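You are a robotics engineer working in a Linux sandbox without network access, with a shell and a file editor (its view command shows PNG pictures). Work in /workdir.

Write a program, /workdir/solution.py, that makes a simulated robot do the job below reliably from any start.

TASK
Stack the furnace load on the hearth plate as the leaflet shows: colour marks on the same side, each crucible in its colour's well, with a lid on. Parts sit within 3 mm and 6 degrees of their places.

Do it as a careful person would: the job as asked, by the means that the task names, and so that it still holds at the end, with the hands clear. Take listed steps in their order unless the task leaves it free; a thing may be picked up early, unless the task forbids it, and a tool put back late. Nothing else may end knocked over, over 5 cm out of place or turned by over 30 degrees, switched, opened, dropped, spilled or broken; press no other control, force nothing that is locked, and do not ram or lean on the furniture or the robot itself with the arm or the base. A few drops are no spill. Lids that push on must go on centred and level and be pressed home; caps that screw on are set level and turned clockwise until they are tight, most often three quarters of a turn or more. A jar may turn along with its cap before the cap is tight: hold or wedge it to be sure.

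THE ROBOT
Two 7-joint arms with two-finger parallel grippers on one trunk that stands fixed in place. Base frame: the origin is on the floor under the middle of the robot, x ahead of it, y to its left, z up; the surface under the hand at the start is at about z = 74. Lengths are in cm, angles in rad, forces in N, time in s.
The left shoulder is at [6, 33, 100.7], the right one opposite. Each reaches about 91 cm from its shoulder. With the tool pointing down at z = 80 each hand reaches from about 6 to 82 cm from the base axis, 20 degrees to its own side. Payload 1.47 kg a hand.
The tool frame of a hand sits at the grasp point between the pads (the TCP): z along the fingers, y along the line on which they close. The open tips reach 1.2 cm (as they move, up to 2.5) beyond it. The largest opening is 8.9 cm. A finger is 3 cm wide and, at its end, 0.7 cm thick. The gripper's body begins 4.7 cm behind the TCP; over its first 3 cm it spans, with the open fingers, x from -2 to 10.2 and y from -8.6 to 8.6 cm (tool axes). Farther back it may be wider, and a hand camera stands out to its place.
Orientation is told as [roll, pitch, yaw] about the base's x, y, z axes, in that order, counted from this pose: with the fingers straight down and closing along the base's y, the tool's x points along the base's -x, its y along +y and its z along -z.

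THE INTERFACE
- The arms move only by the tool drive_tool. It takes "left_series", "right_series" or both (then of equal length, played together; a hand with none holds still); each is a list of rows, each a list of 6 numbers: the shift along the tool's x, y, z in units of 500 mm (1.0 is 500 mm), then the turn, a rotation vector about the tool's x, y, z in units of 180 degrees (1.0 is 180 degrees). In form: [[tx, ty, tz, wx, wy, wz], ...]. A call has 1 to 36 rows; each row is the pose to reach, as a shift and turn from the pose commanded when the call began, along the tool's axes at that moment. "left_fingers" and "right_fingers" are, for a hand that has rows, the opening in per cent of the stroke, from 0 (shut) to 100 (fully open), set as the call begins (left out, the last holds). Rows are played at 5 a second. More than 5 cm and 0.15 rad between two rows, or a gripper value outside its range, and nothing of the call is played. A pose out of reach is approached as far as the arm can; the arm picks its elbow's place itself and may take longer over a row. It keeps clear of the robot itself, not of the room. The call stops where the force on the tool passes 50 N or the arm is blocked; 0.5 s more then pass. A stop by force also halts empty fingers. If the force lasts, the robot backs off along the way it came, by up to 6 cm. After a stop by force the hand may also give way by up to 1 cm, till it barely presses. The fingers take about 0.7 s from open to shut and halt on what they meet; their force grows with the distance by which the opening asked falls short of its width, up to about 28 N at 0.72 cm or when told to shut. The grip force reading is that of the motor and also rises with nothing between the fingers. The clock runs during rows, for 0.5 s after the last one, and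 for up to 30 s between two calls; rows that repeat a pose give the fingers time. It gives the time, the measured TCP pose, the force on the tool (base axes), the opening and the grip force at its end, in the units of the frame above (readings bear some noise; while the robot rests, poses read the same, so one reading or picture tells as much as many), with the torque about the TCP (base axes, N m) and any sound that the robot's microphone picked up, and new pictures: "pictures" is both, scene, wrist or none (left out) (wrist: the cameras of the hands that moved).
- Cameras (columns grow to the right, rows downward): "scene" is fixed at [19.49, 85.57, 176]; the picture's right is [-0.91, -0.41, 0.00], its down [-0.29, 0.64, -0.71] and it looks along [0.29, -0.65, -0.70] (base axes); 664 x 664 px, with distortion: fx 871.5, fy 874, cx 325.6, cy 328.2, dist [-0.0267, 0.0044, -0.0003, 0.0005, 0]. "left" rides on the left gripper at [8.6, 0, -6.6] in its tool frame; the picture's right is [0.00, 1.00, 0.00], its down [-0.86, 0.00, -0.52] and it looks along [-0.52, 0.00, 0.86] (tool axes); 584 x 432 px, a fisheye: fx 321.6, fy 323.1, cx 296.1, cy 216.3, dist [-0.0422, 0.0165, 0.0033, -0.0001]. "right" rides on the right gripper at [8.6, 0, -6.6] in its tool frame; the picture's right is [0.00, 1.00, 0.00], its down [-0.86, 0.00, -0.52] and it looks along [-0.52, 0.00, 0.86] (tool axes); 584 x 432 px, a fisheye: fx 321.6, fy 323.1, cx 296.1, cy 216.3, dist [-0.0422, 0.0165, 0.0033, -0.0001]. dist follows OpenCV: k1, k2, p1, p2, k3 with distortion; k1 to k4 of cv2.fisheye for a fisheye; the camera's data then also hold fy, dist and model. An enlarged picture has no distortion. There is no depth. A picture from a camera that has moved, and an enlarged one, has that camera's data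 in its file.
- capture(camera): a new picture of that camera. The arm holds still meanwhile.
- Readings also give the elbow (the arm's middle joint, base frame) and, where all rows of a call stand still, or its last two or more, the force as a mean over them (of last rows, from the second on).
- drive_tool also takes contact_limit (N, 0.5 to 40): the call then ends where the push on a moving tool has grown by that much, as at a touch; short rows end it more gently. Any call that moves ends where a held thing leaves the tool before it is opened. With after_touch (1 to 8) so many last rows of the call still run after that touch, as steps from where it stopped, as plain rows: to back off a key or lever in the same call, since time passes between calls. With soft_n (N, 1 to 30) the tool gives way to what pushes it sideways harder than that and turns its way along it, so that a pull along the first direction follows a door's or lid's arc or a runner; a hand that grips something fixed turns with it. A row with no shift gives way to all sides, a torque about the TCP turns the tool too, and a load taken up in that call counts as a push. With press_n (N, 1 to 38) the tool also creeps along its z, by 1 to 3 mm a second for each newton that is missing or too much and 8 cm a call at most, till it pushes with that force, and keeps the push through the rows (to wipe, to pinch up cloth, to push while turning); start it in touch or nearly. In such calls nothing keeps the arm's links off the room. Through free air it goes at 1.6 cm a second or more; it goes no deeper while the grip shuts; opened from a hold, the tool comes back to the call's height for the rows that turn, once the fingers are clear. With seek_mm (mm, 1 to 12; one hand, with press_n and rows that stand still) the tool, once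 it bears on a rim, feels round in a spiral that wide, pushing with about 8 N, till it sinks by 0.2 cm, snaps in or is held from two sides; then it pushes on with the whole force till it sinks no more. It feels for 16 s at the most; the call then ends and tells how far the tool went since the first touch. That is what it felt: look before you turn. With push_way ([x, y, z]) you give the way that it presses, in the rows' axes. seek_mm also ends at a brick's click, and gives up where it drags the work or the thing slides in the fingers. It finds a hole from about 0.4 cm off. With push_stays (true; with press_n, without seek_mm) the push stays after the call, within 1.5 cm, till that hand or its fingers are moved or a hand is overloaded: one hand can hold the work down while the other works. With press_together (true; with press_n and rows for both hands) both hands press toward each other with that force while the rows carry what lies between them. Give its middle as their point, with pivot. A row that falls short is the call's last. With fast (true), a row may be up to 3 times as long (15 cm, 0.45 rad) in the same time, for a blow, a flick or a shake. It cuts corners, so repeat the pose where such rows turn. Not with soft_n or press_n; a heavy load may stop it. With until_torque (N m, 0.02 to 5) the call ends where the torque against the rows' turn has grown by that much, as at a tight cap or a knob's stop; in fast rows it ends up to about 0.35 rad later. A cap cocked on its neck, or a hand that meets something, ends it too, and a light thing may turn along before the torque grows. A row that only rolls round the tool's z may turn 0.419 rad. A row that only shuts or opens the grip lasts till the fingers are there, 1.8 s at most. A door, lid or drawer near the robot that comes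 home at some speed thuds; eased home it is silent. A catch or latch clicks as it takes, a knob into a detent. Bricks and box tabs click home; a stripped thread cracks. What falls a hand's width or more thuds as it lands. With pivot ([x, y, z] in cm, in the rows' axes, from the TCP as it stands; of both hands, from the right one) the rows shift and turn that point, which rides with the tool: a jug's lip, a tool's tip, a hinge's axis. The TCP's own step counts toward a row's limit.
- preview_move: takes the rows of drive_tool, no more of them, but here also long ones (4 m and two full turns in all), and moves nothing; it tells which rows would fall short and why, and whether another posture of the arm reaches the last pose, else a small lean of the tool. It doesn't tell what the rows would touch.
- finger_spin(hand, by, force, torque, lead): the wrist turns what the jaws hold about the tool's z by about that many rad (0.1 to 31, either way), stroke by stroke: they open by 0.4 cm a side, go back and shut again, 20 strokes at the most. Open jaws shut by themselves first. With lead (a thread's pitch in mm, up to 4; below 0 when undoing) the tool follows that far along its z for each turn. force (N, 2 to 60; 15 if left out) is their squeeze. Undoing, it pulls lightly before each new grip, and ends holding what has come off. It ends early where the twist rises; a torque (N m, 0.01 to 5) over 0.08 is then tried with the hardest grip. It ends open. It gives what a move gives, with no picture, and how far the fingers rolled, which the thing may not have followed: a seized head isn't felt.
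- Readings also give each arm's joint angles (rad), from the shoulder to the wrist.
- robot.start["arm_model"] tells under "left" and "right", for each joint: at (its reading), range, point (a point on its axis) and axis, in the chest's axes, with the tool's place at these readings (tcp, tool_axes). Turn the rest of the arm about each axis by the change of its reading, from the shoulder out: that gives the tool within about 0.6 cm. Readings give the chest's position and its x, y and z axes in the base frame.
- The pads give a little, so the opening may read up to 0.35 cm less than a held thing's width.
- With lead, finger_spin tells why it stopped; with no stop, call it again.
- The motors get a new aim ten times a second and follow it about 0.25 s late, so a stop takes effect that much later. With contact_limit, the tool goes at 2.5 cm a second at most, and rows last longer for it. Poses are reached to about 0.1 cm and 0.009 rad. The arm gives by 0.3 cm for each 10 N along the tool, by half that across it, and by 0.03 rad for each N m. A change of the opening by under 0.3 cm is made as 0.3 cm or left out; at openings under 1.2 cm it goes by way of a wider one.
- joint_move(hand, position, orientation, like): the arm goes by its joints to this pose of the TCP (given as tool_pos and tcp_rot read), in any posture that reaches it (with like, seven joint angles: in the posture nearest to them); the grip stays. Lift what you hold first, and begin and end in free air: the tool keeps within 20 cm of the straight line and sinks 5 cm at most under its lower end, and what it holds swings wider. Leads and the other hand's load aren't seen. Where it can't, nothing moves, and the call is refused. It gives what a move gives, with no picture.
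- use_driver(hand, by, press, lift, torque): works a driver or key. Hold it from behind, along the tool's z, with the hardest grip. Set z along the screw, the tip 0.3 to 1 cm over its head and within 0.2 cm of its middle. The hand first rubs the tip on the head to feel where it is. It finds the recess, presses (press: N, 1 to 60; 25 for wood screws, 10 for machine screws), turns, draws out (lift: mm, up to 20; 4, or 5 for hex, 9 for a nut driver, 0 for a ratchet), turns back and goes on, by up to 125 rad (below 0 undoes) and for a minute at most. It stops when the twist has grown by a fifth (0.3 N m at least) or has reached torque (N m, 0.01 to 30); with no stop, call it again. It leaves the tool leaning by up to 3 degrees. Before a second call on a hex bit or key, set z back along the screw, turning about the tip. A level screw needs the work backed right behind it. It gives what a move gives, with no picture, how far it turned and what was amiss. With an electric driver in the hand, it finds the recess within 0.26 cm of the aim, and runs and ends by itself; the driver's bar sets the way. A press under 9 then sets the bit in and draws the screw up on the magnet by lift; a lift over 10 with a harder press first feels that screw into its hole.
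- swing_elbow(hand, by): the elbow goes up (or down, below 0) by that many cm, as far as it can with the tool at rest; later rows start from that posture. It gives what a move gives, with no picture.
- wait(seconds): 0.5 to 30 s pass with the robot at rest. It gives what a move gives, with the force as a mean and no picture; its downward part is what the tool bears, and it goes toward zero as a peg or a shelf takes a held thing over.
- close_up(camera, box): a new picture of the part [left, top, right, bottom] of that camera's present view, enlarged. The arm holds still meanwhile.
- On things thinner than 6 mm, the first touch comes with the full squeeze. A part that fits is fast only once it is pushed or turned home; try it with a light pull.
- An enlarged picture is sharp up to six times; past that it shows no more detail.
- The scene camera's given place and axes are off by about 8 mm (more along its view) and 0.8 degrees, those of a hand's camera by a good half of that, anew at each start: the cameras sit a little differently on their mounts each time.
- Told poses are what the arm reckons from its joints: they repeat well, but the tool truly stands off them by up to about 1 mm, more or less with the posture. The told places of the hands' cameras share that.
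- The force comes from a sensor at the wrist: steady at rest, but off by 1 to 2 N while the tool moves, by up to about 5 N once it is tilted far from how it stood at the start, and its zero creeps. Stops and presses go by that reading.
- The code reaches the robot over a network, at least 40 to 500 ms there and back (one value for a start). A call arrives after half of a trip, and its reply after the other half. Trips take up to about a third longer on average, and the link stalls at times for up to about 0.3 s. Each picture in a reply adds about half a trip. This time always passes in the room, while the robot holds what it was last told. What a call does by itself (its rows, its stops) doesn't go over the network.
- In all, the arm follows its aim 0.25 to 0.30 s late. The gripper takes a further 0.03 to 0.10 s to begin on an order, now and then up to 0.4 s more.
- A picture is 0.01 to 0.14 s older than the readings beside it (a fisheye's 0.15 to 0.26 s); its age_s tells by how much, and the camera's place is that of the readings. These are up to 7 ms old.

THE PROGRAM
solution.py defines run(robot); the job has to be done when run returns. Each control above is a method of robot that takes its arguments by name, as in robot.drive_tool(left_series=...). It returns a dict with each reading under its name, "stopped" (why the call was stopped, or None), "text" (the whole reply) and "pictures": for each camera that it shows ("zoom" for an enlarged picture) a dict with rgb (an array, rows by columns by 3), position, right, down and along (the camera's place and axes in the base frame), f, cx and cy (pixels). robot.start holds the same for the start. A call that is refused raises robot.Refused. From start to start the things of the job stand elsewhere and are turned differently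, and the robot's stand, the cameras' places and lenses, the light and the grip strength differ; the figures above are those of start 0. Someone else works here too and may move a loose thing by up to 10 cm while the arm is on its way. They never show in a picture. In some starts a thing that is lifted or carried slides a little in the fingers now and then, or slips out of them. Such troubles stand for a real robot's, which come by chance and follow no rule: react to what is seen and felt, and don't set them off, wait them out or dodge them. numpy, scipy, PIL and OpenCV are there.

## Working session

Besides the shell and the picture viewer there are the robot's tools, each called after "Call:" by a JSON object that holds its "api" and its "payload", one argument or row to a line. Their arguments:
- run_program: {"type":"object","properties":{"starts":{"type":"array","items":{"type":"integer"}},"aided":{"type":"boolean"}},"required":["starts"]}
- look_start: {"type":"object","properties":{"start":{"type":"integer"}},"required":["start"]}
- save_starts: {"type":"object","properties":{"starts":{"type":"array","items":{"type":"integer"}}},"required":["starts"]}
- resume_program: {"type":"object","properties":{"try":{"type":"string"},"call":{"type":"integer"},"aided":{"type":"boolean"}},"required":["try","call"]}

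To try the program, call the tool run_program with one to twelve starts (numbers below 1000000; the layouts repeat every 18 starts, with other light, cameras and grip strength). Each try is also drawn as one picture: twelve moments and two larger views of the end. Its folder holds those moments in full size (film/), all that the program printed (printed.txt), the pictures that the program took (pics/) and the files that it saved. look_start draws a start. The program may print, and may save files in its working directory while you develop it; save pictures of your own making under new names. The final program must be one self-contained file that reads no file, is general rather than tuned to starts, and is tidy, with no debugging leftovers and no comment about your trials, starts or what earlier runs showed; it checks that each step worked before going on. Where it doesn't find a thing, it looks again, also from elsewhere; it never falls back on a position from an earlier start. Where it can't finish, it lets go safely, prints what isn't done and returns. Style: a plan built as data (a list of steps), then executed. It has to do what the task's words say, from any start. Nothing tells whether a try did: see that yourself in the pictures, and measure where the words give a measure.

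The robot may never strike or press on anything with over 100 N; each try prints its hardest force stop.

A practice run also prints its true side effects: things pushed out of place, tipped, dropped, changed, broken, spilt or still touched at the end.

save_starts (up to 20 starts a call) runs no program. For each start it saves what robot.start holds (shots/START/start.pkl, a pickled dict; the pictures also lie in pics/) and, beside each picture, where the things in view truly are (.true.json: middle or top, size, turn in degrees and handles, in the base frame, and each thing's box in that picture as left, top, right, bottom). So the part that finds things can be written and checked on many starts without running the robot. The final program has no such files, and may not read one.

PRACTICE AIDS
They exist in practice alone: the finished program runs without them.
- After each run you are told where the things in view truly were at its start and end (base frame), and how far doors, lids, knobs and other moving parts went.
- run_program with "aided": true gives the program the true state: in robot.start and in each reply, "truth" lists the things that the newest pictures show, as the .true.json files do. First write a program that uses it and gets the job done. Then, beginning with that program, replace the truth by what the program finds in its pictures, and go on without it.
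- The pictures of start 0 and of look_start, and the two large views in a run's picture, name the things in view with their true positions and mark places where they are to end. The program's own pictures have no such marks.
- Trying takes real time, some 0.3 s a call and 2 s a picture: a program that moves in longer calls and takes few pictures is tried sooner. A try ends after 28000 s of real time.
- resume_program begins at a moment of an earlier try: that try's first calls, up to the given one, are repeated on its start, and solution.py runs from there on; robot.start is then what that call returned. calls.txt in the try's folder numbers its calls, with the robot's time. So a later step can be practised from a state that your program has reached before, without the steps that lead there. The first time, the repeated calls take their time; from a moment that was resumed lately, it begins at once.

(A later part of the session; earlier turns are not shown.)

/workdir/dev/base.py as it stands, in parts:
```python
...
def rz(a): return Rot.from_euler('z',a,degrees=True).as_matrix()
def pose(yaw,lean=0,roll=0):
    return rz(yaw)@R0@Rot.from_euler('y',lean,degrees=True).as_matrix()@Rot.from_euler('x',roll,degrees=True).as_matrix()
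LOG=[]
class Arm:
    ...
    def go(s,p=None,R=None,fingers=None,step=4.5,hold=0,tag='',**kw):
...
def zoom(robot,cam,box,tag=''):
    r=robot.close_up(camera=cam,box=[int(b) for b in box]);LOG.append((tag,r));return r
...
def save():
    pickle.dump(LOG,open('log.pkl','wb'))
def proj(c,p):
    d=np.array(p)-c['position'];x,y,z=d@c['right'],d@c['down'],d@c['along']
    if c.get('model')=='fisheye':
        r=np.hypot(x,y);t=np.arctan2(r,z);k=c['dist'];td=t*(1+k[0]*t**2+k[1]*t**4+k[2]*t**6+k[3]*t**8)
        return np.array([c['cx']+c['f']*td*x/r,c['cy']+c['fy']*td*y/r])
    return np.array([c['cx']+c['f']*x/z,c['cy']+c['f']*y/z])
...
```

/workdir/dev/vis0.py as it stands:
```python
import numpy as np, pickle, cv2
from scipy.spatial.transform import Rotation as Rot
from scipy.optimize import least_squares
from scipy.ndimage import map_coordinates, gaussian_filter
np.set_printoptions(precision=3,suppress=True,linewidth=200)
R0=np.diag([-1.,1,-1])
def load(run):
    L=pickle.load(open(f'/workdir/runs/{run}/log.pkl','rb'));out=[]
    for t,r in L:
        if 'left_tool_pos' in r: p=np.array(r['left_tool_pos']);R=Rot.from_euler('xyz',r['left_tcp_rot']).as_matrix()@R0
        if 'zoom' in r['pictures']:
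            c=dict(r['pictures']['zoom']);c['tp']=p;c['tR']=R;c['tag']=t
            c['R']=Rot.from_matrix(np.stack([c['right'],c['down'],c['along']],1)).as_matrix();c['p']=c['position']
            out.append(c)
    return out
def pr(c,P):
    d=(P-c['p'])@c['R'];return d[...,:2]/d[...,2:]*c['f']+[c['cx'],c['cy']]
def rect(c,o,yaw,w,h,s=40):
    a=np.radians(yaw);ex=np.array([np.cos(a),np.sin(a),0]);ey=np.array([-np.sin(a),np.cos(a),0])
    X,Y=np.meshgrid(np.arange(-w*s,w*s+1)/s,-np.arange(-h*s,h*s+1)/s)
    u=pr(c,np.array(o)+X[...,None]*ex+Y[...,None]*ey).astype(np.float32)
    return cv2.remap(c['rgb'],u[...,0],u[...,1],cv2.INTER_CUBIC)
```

View /workdir/v/m.png

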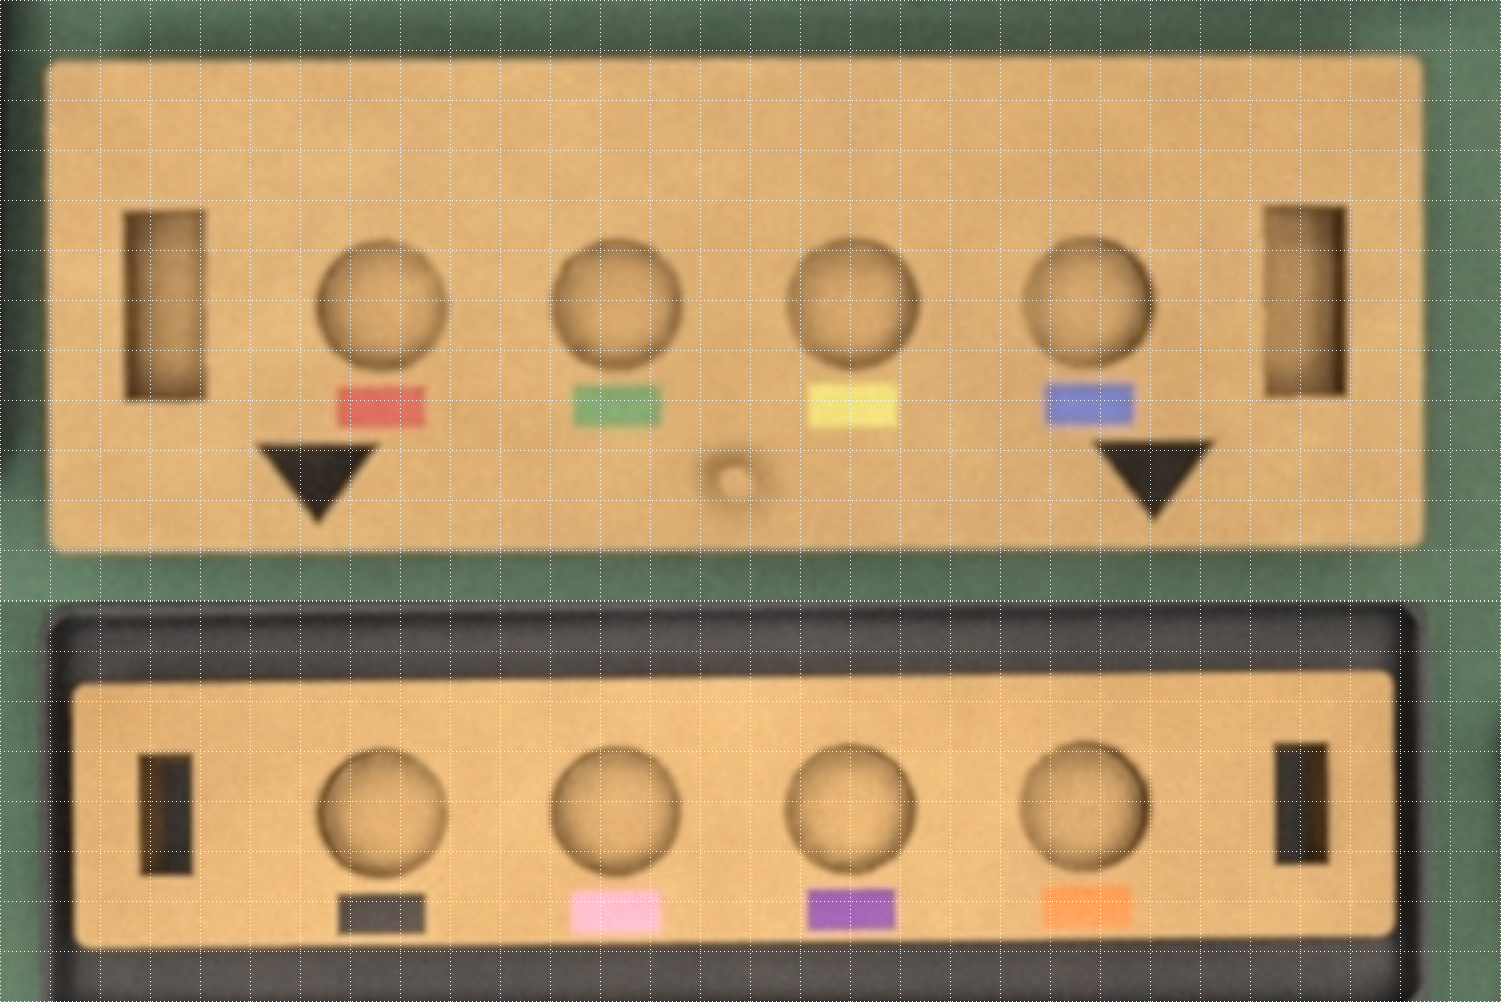

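```bash
cd /workdir/dev; cat >> vis0.py <<'EOF'
def poly(c,step=.3,trim=.15):
    P=[];T=[]
    c=np.array(c,float)
    for a,b in zip(c,np.roll(c,-1,0)):
        L=np.linalg.norm(b-a);t=(b-a)/L
        s=np.linspace(trim/L,1-trim/L,8 if L<6 else 30)
        P.append(a+s[:,None]*(b-a));T.append(np.tile(t,(len(s),1)))
    return np.vstack(P),np.vstack(T)
def box(x,y,w,h,z=0,**k): return poly([[x-w/2,y-h/2,z],[x+w/2,y-h/2,z],[x+w/2,y+h/2,z],[x-w/2,y+h/2,z]],**k)
def circ(x,y,r,z=0,n=32):
    a=np.arange(n)*2*np.pi/n
    return np.c_[x+r*np.cos(a),y+r*np.sin(a),a*0+z],np.c_[-np.sin(a),np.cos(a),a*0]
def cat(L): return np.vstack([l[0] for l in L]),np.vstack([l[1] for l in L])
def find(c,P,T,reach):
    if 'sm' not in c: c['sm']=gaussian_filter((c['rgb'].astype(np.float32)/255),(.7,.7,0))
    u=pr(c,P);t=pr(c,P+.01*T)-u;t/=np.linalg.norm(t,axis=1)[:,None];n=np.c_[t[:,1],-t[:,0]]
    s=np.arange(-reach-1,reach+1.01,.5)
    X=u[:,None]+s[None,:,None]*n[:,None]
    pf=0
    for o in(-1,0,1):
        Y=(X+o*t[:,None]).astype(np.float32);pf=pf+cv2.remap(c['sm'],Y[...,0],Y[...,1],cv2.INTER_CUBIC)/3
    g=np.linalg.norm(pf[:,2:]-pf[:,:-2],axis=2);s=s[1:-1]
    k=np.argmax((g*np.exp(-.5*(s/reach)**2))[:,1:-1],1)+1;i=np.arange(len(k))
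    a,b,d=g[i,k-1],g[i,k],g[i,k+1]
    off=s[k]+.5*np.clip(.5*(a-d)/np.minimum(a-2*b+d,-1e-9),-1,1)
    ok=(b>.02)&(b>=a)&(b>=d)&(u>4).all(1)&(u<579).all(1)
    return u+off[:,None]*n,n,ok,b
EOF
cat > ba.py <<'EOF'
from vis0 import *
import sys
V=load('006_start2')[:17]
V=[v for v in V if v['f']>200]
names=dict(pitch=4.8,wr=1.34,sx=11.6,sw=1.68,sh=3.88,my=-2.1,mw=1.8,mh=.85,tx=8.5,ty=-2.85,tw=2.5,th=1.65,W=10,L=28,
  s_pitch=4.8,s_wr=1.34,s_sx=11.6,s_sw=1.08,s_sh=2.48,s_my=-2.1,s_L=27,s_W=5.4)
def plate(d):
    L=[box(0,0,d['L'],d['W'],trim=.5)]
    for k in(-1.5,-.5,.5,1.5): L+=[circ(k*d['pitch'],0,d['wr']),box(k*d['pitch'],d['my'],d['mw'],d['mh'])]
    for s in(-1,1): L+=[box(s*d['sx'],0,d['sw'],d['sh']),poly([[s*d['tx']-d['tw']/2,d['ty'],0],[s*d['tx'],d['ty']-d['th'],0],[s*d['tx']+d['tw']/2,d['ty'],0]],trim=.3)]
    return cat(L)
def shelf(d):
    L=[box(0,0,d['s_L'],d['s_W'],trim=.5)]
    for k in(-1.5,-.5,.5,1.5): L+=[circ(k*d['s_pitch'],0,d['s_wr']),box(k*d['s_pitch'],d['s_my'],d['mw'],d['mh'])]
    for s in(-1,1): L+=[box(s*d['s_sx'],0,d['s_sw'],d['s_sh'])]
    return cat(L)
mode=sys.argv[1]
a=np.arcsin(.5172);MR=np.array([[0,1,0],[-np.cos(a),0,-np.sin(a)],[-np.sin(a),0,np.cos(a)]]).T;Mp=np.array([8.63,0,-6.62])
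for v in V:
    if mode=='tool': v['R0']=v['tR']@MR;v['p0']=v['tp']+v['tR']@Mp
    else: v['R0']=v['R'];v['p0']=v['p']
    v['c0']=(v['cx'],v['cy'],v['f'])
keys=list(names)
groups=[];last=None
for v in V:
    if last is None or np.linalg.norm(v['tp']-last)>.1 : g=(groups[-1]+1 if groups else 0)
    groups.append(g);last=v['tp']
G=groups[-1]+1
x=np.r_[np.zeros(6),59.3,3.8,76.2,np.radians(-88),71.5,2,75.7,-np.pi/2,0,0,0,list(names.values()),np.zeros(6*G)]
def setup(x):
    d=dict(zip(keys,x[17:]));e=x[17+len(keys):].reshape(-1,6)
    for v,g in zip(V,groups):
        v['R']=v['R0']@Rot.from_rotvec(x[3:6]+e[g,3:]).as_matrix();v['p']=v['p0']+v['R0']@(x[:3]+e[g,:3])
        v['cx']=v['c0'][0]+x[14];v['cy']=v['c0'][1]+x[15];v['f']=v['c0'][2]*(1+x[16])
    out=[]
    for (P,T),q in((plate(d),x[6:10]),(shelf(d),x[10:14])):
        R=Rot.from_euler('z',q[3]).as_matrix();out.append((P@R.T+q[:3],T@R.T))
    return cat(out)
for reach in(14,10,6,3,2,2):
    P,T=setup(x);M=[find(v,P,T,reach) for v in V]
    def res(x):
        P,T=setup(x)
        r=[(((pr(v,P)-m[0])*m[1]).sum(1))[m[2]] for v,m in zip(V,M)]
        e=x[17+len(keys):].reshape(-1,6)
        return np.concatenate(r+[(e/[.05,.05,.05,.002,.002,.002]).ravel()*.5,(x[17:17+len(keys)]-list(names.values()))*(100 if reach>5 else 1),[(x[17+keys.index('pitch')]-4.8)*500],x[14:17]*[1,1,300]*(10 if reach>5 else .1)])
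    s=least_squares(res,x,loss='soft_l1' if reach>5 else 'cauchy',f_scale=.5,x_scale='jac',max_nfev=12);x=s.x
    print(reach,np.median(abs(s.fun)))
print(x[:3],np.degrees(x[3:6]),x[6:10],np.degrees(x[9]),x[10:14],x[14:17]*[1,1,1000])
print({k:round(float(v),3) for k,v in zip(keys,x[17:])})
print(x[17+len(keys):].reshape(-1,6)*[1,1,1,57.3,57.3,57.3])
np.save('he_%s.npy'%mode,x[:17])
EOF
time python3 ba.py cam; python3 ba.py tool
```

```text
14 0.31679444158714426
10 0.19111269364346953
6 0.17703328235731502
3 0.154813682340248
2 0.13541017428589544
2 0.13222025786888297
[ 0.28  -0.096 -0.361] [-0.196 -0.114  0.308] [59.213  3.796 76.037 -1.538] -88.10922185069249 [71.406  2.081 75.533 -1.567] [-0.386 -0.575 -0.139]
{'pitch': 4.8, 'wr': 1.349, 'sx': 11.605, 'sw': 1.69, 'sh': 3.887, 'my': -1.95, 'mw': 1.797, 'mh': 1.079, 'tx': 8.511, 'ty': -2.824, 'tw': 2.517, 'th': 1.642, 'W': 9.998, 'L': 27.996, 's_pitch': 4.801, 's_wr': 1.345, 's_sx': 11.618, 's_sw': 1.091, 's_sh': 2.48, 's_my': -2.166, 's_L': 27.035, 's_W': 5.409}
[[-0.011 -0.013  0.026 -0.494 -0.071 -0.043]
 [ 0.005 -0.009  0.028 -0.325 -0.25  -0.098]
 [ 0.014 -0.012  0.014 -0.135 -0.298 -0.131]
 [-0.004  0.044 -0.002  0.081 -0.18  -0.053]
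 [ 0.045 -0.005 -0.019  0.004  0.011  0.003]
 [-0.013 -0.009 -0.03   0.115  0.07   0.071]
 [-0.007  0.019 -0.007  0.013  0.215  0.166]
 [ 0.008  0.01   0.021 -0.275  0.272  0.111]
 [-0.019 -0.005 -0.041  0.033  0.038  0.031]]
14 0.2729188739974421
10 0.18958782778610062
6 0.17735249483978904
3 0.1539784597338153
2 0.13602371944422648
2 0.13274955150526224
[ 0.285 -0.106 -0.373] [-0.308 -0.159  0.304] [59.27   3.753 76.044 -1.537] -88.09215651399768 [71.463  2.042 75.542 -1.567] [-0.371 -0.522 -0.176]
{'pitch': 4.8, 'wr': 1.348, 'sx': 11.605, 'sw': 1.69, 'sh': 3.886, 'my': -1.949, 'mw': 1.8, 'mh': 1.08, 'tx': 8.511, 'ty': -2.824, 'tw': 2.517, 'th': 1.644, 'W': 9.999, 'L': 27.995, 's_pitch': 4.801, 's_wr': 1.345, 's_sx': 11.618, 's_sw': 1.09, 's_sh': 2.474, 's_my': -2.165, 's_L': 27.033, 's_W': 5.409}
[[ 0.015 -0.011  0.054 -0.259 -0.006 -0.006]
 [-0.006 -0.025  0.023 -0.152 -0.099 -0.078]
 [-0.001 -0.002 -0.007 -0.003 -0.146 -0.097]
 [-0.016  0.022 -0.014  0.152 -0.111 -0.031]
 [ 0.028 -0.005  0.009  0.013 -0.007 -0.012]
 [ 0.017  0.013 -0.046  0.147  0.068  0.137]
 [-0.022  0.009 -0.008  0.088  0.217  0.143]
 [ 0.002  0.001  0.046 -0.16   0.224  0.118]
 [-0.014 -0.004 -0.038 -0.025  0.045 -0.013]]
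real	0m28.085s
user	0m37.061s
sys	0m1.012s
```

```bash
cd /workdir/dev; cat >> base.py <<'EOF'
def tip(w): return 2.49-5.33+np.sqrt(5.33**2-((w-1.9)/2)**2)
EOF
cat > e4.py <<'EOF'
def run(robot):
    L=Arm(robot,'left');Rr=Arm(robot,'right')
    LOG.append(('start',robot.start))
    sc=robot.start['pictures']['scene']
    Rr.go([40,-45,105])
    Rt=np.stack([np.cross(sc['right'],sc['down']),sc['right'],sc['down']],1)
    P=np.array([48,35,100.]);u=proj(sc,P+Rt[:,2]*3)
    L.go([50,25,95],pose(90))
    for name,c,ztip,w,yaw in (('cruc',[53.4,26.4],76.4,2.7,90),('lid',[65,22.9],75.65,1.3,90),('prop',[63.4,35],79.8,1.6,144),('ring',[65,41.9],74.8,2.0,180),('shelf',[71.5,2],74.85,5.4,90)):
        z=ztip+tip(w);op=(w+1.6)/8.9*100
        R=pose(yaw)
        if name=='shelf':
            R=pose(90,20);c=np.array([*c,75.2])-R[:,2]*(tip(w)-.1);z=c[2];c=c[:2]
        L.go([*c,92],R,fingers=op)
        L.go([*c,z+3],hold=1,tag=name+'_pre')
        zoom(robot,'left',[196,120,396,320],name+'_pre')
        L.go([*c,z],step=1.5,hold=1,tag=name+'_at')
        zoom(robot,'left',[196,170,396,370],name+'_at')
        L.go(fingers=0,hold=3,tag=name+'_shut')
        L.go([*c,92],hold=3,tag=name+'_up')
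        zoom(robot,'left',[196,170,396,370],name+'_held')
        if name=='shelf':
            zoom(robot,'left',[100,0,500,400],name+'_held')
            L.go([55,20,100])
            L.go(P,Rt@Rot.from_euler('x',-40,degrees=True).as_matrix()@rz(90),hold=1)
            zoom(robot,'scene',[u[0]-200,u[1]-200,u[0]+200,u[1]+200],name+'_side')
            L.go([55,20,100],R)
        else:
          L.go(P,Rt,hold=1,tag=name+'_side')
          zoom(robot,'scene',[u[0]-60,u[1]-60,u[0]+60,u[1]+60],name+'_side')
          if name=='prop':
            L.go(P,Rt@rz(90),hold=1)
            zoom(robot,'scene',[u[0]-60,u[1]-30,u[0]+60,u[1]+90],name+'_side')
          if name in('ring','lid'):
            L.go(P,Rt@Rot.from_euler('y',-35,degrees=True).as_matrix(),hold=1)
            zoom(robot,'scene',[u[0]-60,u[1]-60,u[0]+60,u[1]+60],name+'_side')
        L.go([*c,92],R)
        L.go([*c,z+1])
        L.go([*c,z-.5],contact_limit=3,step=.3,tag=name+'_down')
        L.go(fingers=op,hold=2)
        L.go([*c,92])
    save()
EOF
cat base.py e4.py > ../solution.py
```

```text
(no output)
```

Call:
{"api": "run_program", "payload": {
  "starts": [2],
  "aided": true
}}

```text
start 2: the program ran to its end; ended at 151 s after 86 calls; force stops 0; side effects: none; picture: runs/007_start2/film.png
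truly, at the start (base frame, cm): hearth plate middle [59.3, 3.8, 75.5], turned -88.0 degrees; kiln shelf middle [71.5, 2.0, 75.1], turned -90.0 degrees; kiln prop middle [63.4, 35.0, 78.4], turned -126.0 degrees; kiln prop middle [70.8, -31.3, 78.4], turned -85.0 degrees; firing ring middle [65.0, 41.9, 75.0], turned -90.0 degrees; red powder crucible middle [69.6, 35.1, 76.4], turned -4.0 degrees; crucible lid middle [53.8, 34.9, 75.3], turned -108.0 degrees; green powder crucible middle [53.4, 26.4, 76.0], turned 123.0 degrees; crucible lid middle [65.0, 22.9, 75.5], turned -90.0 degrees; yellow powder crucible middle [65.1, -31.8, 76.4], turned -85.0 degrees; crucible lid middle [68.1, 27.4, 75.5], turned -88.0 degrees; blue powder crucible middle [57.8, -19.6, 76.4], turned -85.0 degrees; crucible lid middle [71.2, 22.9, 75.5], turned -90.0 degrees; black powder crucible middle [58.8, 22.9, 76.4], turned -90.0 degrees; crucible lid middle [58.9, -32.4, 75.5], turned -85.0 degrees; pink powder crucible middle [59.3, 29.3, 76.4], turned 149.0 degrees
truly, at the end (base frame, cm): hearth plate middle [59.3, 3.8, 75.5], turned -88.0 degrees; kiln shelf middle [71.3, 2.0, 75.1], turned -90.0 degrees; kiln prop middle [63.5, 35.0, 78.4], turned -126.0 degrees; kiln prop middle [70.8, -31.3, 78.4], turned -85.0 degrees; firing ring middle [65.0, 42.0, 75.0], turned -90.0 degrees; red powder crucible middle [69.6, 35.1, 76.4], turned -4.0 degrees; crucible lid middle [53.8, 34.9, 75.3], turned -108.0 degrees; green powder crucible middle [53.6, 26.4, 76.0], turned 123.0 degrees; crucible lid middle [65.1, 22.9, 75.5], turned -90.0 degrees; yellow powder crucible middle [65.1, -31.8, 76.4], turned -85.0 degrees; crucible lid middle [68.1, 27.4, 75.5], turned -88.0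 degrees; blue powder crucible middle [57.8, -19.6, 76.4], turned -85.0 degrees; crucible lid middle [71.2, 22.9, 75.5], turned -90.0 degrees; black powder crucible middle [58.8, 22.9, 76.4], turned -90.0 degrees; crucible lid middle [58.9, -32.4, 75.5], turned -85.0 degrees; pink powder crucible middle [64.3, 26.8, 76.4], turned 148.0 degrees
5  -1.328] w 5.41 27.0 F [ 0.2  0.4 -3.3] None
 left t 132.8 p [55.05 19.9  99.91] err [ 0.05 -0.1  -0.09] [ 0.18 -0.   -0.1 ] q [ 0.162  0.068 -0.044  1.908  0.38   1.152 -1.607] w 5.41 26.7 F [ 0.   0.3 -3.2] None
 left t 136.7 p [47.94 34.96 99.9 ] err [-0.06 -0.04 -0.1 ] [-0.03 -0.12  0.04] q [ 0.094  0.618 -0.059  1.197 -0.157  2.227 -2.501] w 5.41 27.5 F [-0.4 -0.6 -3.5] None
 left t 140.2 p [54.81 20.06 99.88] err [-0.19  0.06 -0.12] [ 0.12 -0.11  0.17] q [ 0.187  0.058 -0.073  1.92   0.384  1.148 -1.611] w 5.41 26.9 F [-0.1  0.3 -3.3] None
 left t 142.3 p [71.45  2.66 91.94] err [-0.05 -0.06 -0.06] [ 0.12 -0.11  0.05] q [ 0.342  0.908 -0.016  0.887  0.358  1.248 -1.333] w 5.41 27.0 F [ 0.   0.1 -2.4] None
 left t 144.9 p [71.53  2.66 78.13] err [ 0.03 -0.06 -0.04] [ 0.12 -0.11  0.05] q [ 0.335  1.042  0.023  1.04   0.374  0.97  -1.424] w 5.41 26.7 F [ 0.1  0.4 -3.4] None
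shelf_down left t 147.0 p [71.5   2.63 77.18] err [ 0.   -0.09  0.51] [ 0.12 -0.11  0.05] q [ 0.333  1.059  0.026  1.038  0.374  0.956 -1.428] w 5.41 26.6 F [ 0.   0.1 -2.5] stopped in row 5 (left hand): the force on the tool changed by as much as was asked; the commanded pose now lies on the row's line, as far along as the tool got
time: 147.0
left_tool_pos: [71.5, 2.63, 77.18]
left_tcp_rot: [-0.002, 0.347, 1.571]
left_contact_force: [0.0, 0.1, -2.5]
left_wrist_torque: [0.07, 0.0, -0.02]
left_gripper_width: 5.41
left_gripper_force: 26.6
left_joint angles: [0.333, 1.059, 0.026, 1.038, 0.374, 0.956, -1.428]
left_elbow: [32.5, 23.7, 110.51]
right_tool_pos: [40.06, -44.9, 105.02]
right_tcp_rot: [0.0, -0.002, 0.0]
right_contact_force: [0.0, 0.1, -0.4]
right_wrist_torque: [0.0, 0.0, -0.01]
right_gripper_width: 8.9
right_gripper_force: 0.0
right_joint angles: [1.061, -0.909, -0.918, 2.142, -0.681, 1.641, -2.817]
right_elbow: [-0.7, -53.5, 121.21]
left joints allow a turn about the tool's z of: [1.92, -4.712]
chest position: [0.01, 0.01, 100.71]
chest axes: [[1.0, 0.0, -0.0001], [0.0, 1.0, 0.0], [0.0001, 0.0, 1.0]]
stopped in row 5 (left hand): the force on the tool changed by as much as was asked; the commanded pose now lies on the row's line, as far along as the tool got
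 left t 148.7 p [71.53  2.65 77.2 ] err [0.03 0.02 0.02] [0. 0. 0.] q [ 0.333  1.059  0.026  1.035  0.374  0.958 -1.428] w 6.94 0.0 F [ 1.4 -0.1  0.7] None
 left t 150.4 p [71.51  2.83 91.8 ] err [ 0.01  0.11 -0.2 ] [0.06 0.16 0.06] q [ 0.319  0.913  0.028  0.881  0.319  1.246 -1.321] w 6.94 0.0 F [-0.1  0.1 -1.4] None
```

```bash
cd /workdir; grep -E "^(cruc|lid|prop|ring|shelf)" runs/007_start2/printed.txt | cut -c1-175; python3 - <<'EOF'
import pickle,cv2,numpy as np
L=pickle.load(open('runs/007_start2/log.pkl','rb'))
Z=[(t,r['pictures']['zoom']['rgb']) for t,r in L if 'zoom' in r['pictures']]
def M(Z,out,cols,s):
    Z=[cv2.putText(cv2.resize(i,(s,s),interpolation=cv2.INTER_AREA),t,(5,20),0,.6,(255,255,0),1) for t,i in Z]
    while len(Z)%cols: Z.append(Z[0]*0)
    cv2.imwrite(out,np.vstack([np.hstack(Z[i:i+cols]) for i in range(0,len(Z),cols)])[...,::-1])
M([z for z in Z if 'side' in z[0]],'v/m.png',3,664)
M([z for z in Z if 'side' not in z[0]],'v/m2.png',4,480)
EOF
```

```text
cruc_pre left t 9.7 p [53.42 26.43 81.8 ] err [ 0.02  0.03 -0.07] [ 0.    0.11 -0.1 ] q [ 0.37   0.26  -0.236  2.19   0.093  0.703 -1.503] w 4.32 0.1 F [-0.3  0.   0.1] None
cruc_at left t 11.9 p [53.44 26.36 78.89] err [ 0.04 -0.04  0.02] [ 0.    0.11 -0.16] q [ 0.358  0.325 -0.218  2.203  0.119  0.627 -1.52 ] w 4.32 0.1 F [-0.1  0.   0. ] None
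cruc_shut left t 14.7 p [53.43 26.37 78.9 ] err [ 0.03 -0.03  0.03] [ 0.    0.11 -0.16] q [ 0.358  0.323 -0.218  2.204  0.119  0.627 -1.52 ] w 2.72 27.2 F [ 0.  -0.1  0. ] Non
cruc_up left t 16.8 p [53.38 26.42 91.99] err [-0.02  0.02 -0.01] [ 0.    0.11 -0.16] q [ 0.365  0.082 -0.232  2.087  0.023  0.976 -1.454] w 2.72 27.2 F [-0.1 -0.1 -0.4] None
cruc_side left t 19.8 p [ 48.04  35.   100.04] err [0.04 0.   0.04] [-0.03  0.18 -0.06] q [ 0.447  0.098 -0.211  1.89  -0.496  1.583 -0.838] w 2.72 27.3 F [-0.4 -0.7 -0.7] Non
cruc_down left t 26.1 p [53.46 26.41 78.89] err [0.06 0.01 0.52] [ 0.17 -0.11  0.01] q [ 0.391  0.326 -0.251  2.206  0.131  0.623 -1.524] w 2.72 26.9 F [-0.2 -0.1  0. ] stoppe
lid_pre left t 32.8 p [64.92 22.84 81.05] err [-0.08 -0.06 -0.08] [-0.    0.23  0.07] q [ 0.354  0.62  -0.222  1.656  0.168  0.888 -1.503] w 2.88 0.0 F [ 0.2  0.  -0.1] None
lid_at left t 35.0 p [64.93 22.85 78.15] err [-0.07 -0.05  0.02] [-0.    0.23  0.07] q [ 0.346  0.668 -0.208  1.667  0.176  0.827 -1.51 ] w 2.88 0.1 F [ 0.  -0.1  0.1] None
lid_shut left t 37.7 p [64.97 22.86 78.12] err [-0.03 -0.04 -0.01] [-0.    0.23  0.07] q [ 0.344  0.67  -0.208  1.665  0.176  0.827 -1.51 ] w 1.22 26.8 F [ 0.1 -0.1  0.6] None
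lid_up left t 40.1 p [64.99 22.92 92.02] err [-0.01  0.02  0.02] [-0.    0.23  0.07] q [ 0.342  0.483 -0.218  1.538  0.112  1.136 -1.47 ] w 1.22 27.1 F [ 0.   0.1 -0.1] None
lid_side left t 43.0 p [ 48.05  35.08 100.04] err [0.05 0.08 0.04] [ 0.11 -0.15  0.12] q [ 0.565  0.098 -0.337  1.894 -0.489  1.574 -0.84 ] w 1.22 27.2 F [-0.3 -0.8 -0.3] None
lid_down left t 53.2 p [64.98 22.9  78.15] err [-0.02  0.    0.52] [-0.11  0.23 -0.22] q [ 0.281  0.663 -0.133  1.669  0.115  0.822 -1.478] w 1.22 27.1 F [0.2 0.1 0.4] stopped
prop_pre left t 60.8 p [63.27 34.98 85.22] err [-0.13 -0.02 -0.07] [-0.16 -0.03  0.21] q [ 0.257  0.487 -0.339  1.758  0.199  0.93  -0.789] w 3.17 0.1 F [ 0.  -0.1 -0.2] None
prop_at left t 63.1 p [63.28 34.98 82.17] err [-0.12 -0.02 -0.12] [-0.19 -0.07  0.33] q [ 0.244  0.534 -0.321  1.778  0.216  0.862 -0.801] w 3.17 0.1 F [ 0.   0.2 -0.1] None
prop_shut left t 65.7 p [63.29 34.98 82.2 ] err [-0.11 -0.02 -0.09] [-0.19 -0.07  0.33] q [ 0.244  0.534 -0.321  1.778  0.216  0.862 -0.801] w 1.6 27.0 F [ 0.1  0.1 -0.2] None
prop_up left t 67.8 p [63.28 34.93 91.95] err [-0.12 -0.07 -0.05] [-0.23 -0.12  0.21] q [ 0.253  0.401 -0.34   1.677  0.152  1.086 -0.757] w 1.6 27.0 F [ 0.   0.2 -1.2] None
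prop_side left t 71.0 p [47.91 34.98 99.97] err [-0.09 -0.02 -0.03] [ 0.23 -0.15  0.03] q [ 0.513  0.094 -0.278  1.899 -0.494  1.578 -0.833] w 1.6 27.0 F [-0.3 -0.7 -1.1] None
prop_down left t 83.4 p [63.42 34.92 82.58] err [ 0.02 -0.08  0.79] [ 0.03 -0.16  0.1 ] q [ 0.353  0.553 -0.447  1.768  0.298  0.885 -0.853] w 1.6 26.6 F [ 0.2  0.1 -0.4] stop
ring_pre left t 90.6 p [64.89 41.91 80.29] err [-0.11  0.01  0.  ] [0.11 0.17 0.03] q [ 0.279  0.684 -0.522  1.662  0.408  0.909 -0.401] w 3.65 0.1 F [0.1 0.  0.1] None
ring_at left t 92.9 p [64.89 41.94 77.23] err [-0.11  0.04 -0.06] [0.11 0.11 0.03] q [ 0.26   0.735 -0.494  1.67   0.433  0.85  -0.417] w 3.65 0.1 F [ 0.1 -0.2  0. ] None
ring_shut left t 95.4 p [64.89 41.93 77.25] err [-0.11  0.03 -0.04] [0.11 0.11 0.03] q [ 0.26   0.735 -0.494  1.67   0.433  0.85  -0.417] w 1.98 26.7 F [0.1 0.  0.1] None
ring_up left t 97.8 p [64.9  41.9  91.97] err [-0.1   0.   -0.03] [ 0.11  0.11 -0.03] q [ 0.312  0.534 -0.592  1.546  0.312  1.159 -0.342] w 1.98 27.0 F [ 0.   0.1 -0.1] None
ring_side left t 101.6 p [ 47.93  35.07 100.05] err [-0.07  0.07  0.05] [-0.1   0.06  0.05] q [ 0.681  0.099 -0.457  1.897 -0.478  1.571 -0.852] w 1.98 27.3 F [-0.7 -0.6 -0.2]
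ring_down left t 112.4 p [64.94 41.97 77.25] err [-0.06  0.07  0.46] [-0.11  0.11  0.02] q [ 0.222  0.724 -0.447  1.669  0.396  0.843 -0.398] w 1.98 27.2 F [0.1 0.2 0.4] stopp
shelf_pre left t 121.1 p [71.44  2.66 79.99] err [-0.06 -0.06 -0.18] [-0.11  0.16 -0.05] q [ 0.346  1.016 -0.003  1.031  0.398  1.012 -1.426] w 7.01 0.2 F [ 0.2  0.2 -0.3] Non
shelf_at left t 123.3 p [71.51  2.68 77.22] err [ 0.01 -0.04  0.05] [ 0.12 -0.16 -0.16] q [ 0.346  1.056  0.003  1.038  0.396  0.96  -1.442] w 6.94 0.1 F [0.  0.  1.2] None
shelf_shut left t 126.1 p [71.48  2.71 77.17] err [-0.02 -0.01  0.  ] [ 0.18 -0.   -0.1 ] q [ 0.346  1.058  0.003  1.038  0.396  0.962 -1.44 ] w 5.41 25.9 F [0.1 0.1 2.1] None
shelf_up left t 128.5 p [71.43  2.67 91.91] err [-0.07 -0.05 -0.09] [ 0.18 -0.   -0.1 ] q [ 0.333  0.911  0.005  0.881  0.339  1.25  -1.328] w 5.41 27.0 F [ 0.2  0.4 -3.3] Non
shelf_down left t 147.0 p [71.5   2.63 77.18] err [ 0.   -0.09  0.51] [ 0.12 -0.11  0.05] q [ 0.333  1.059  0.026  1.038  0.374  0.956 -1.428] w 5.41 26.6 F [ 0.   0.1 -2.5] s
```

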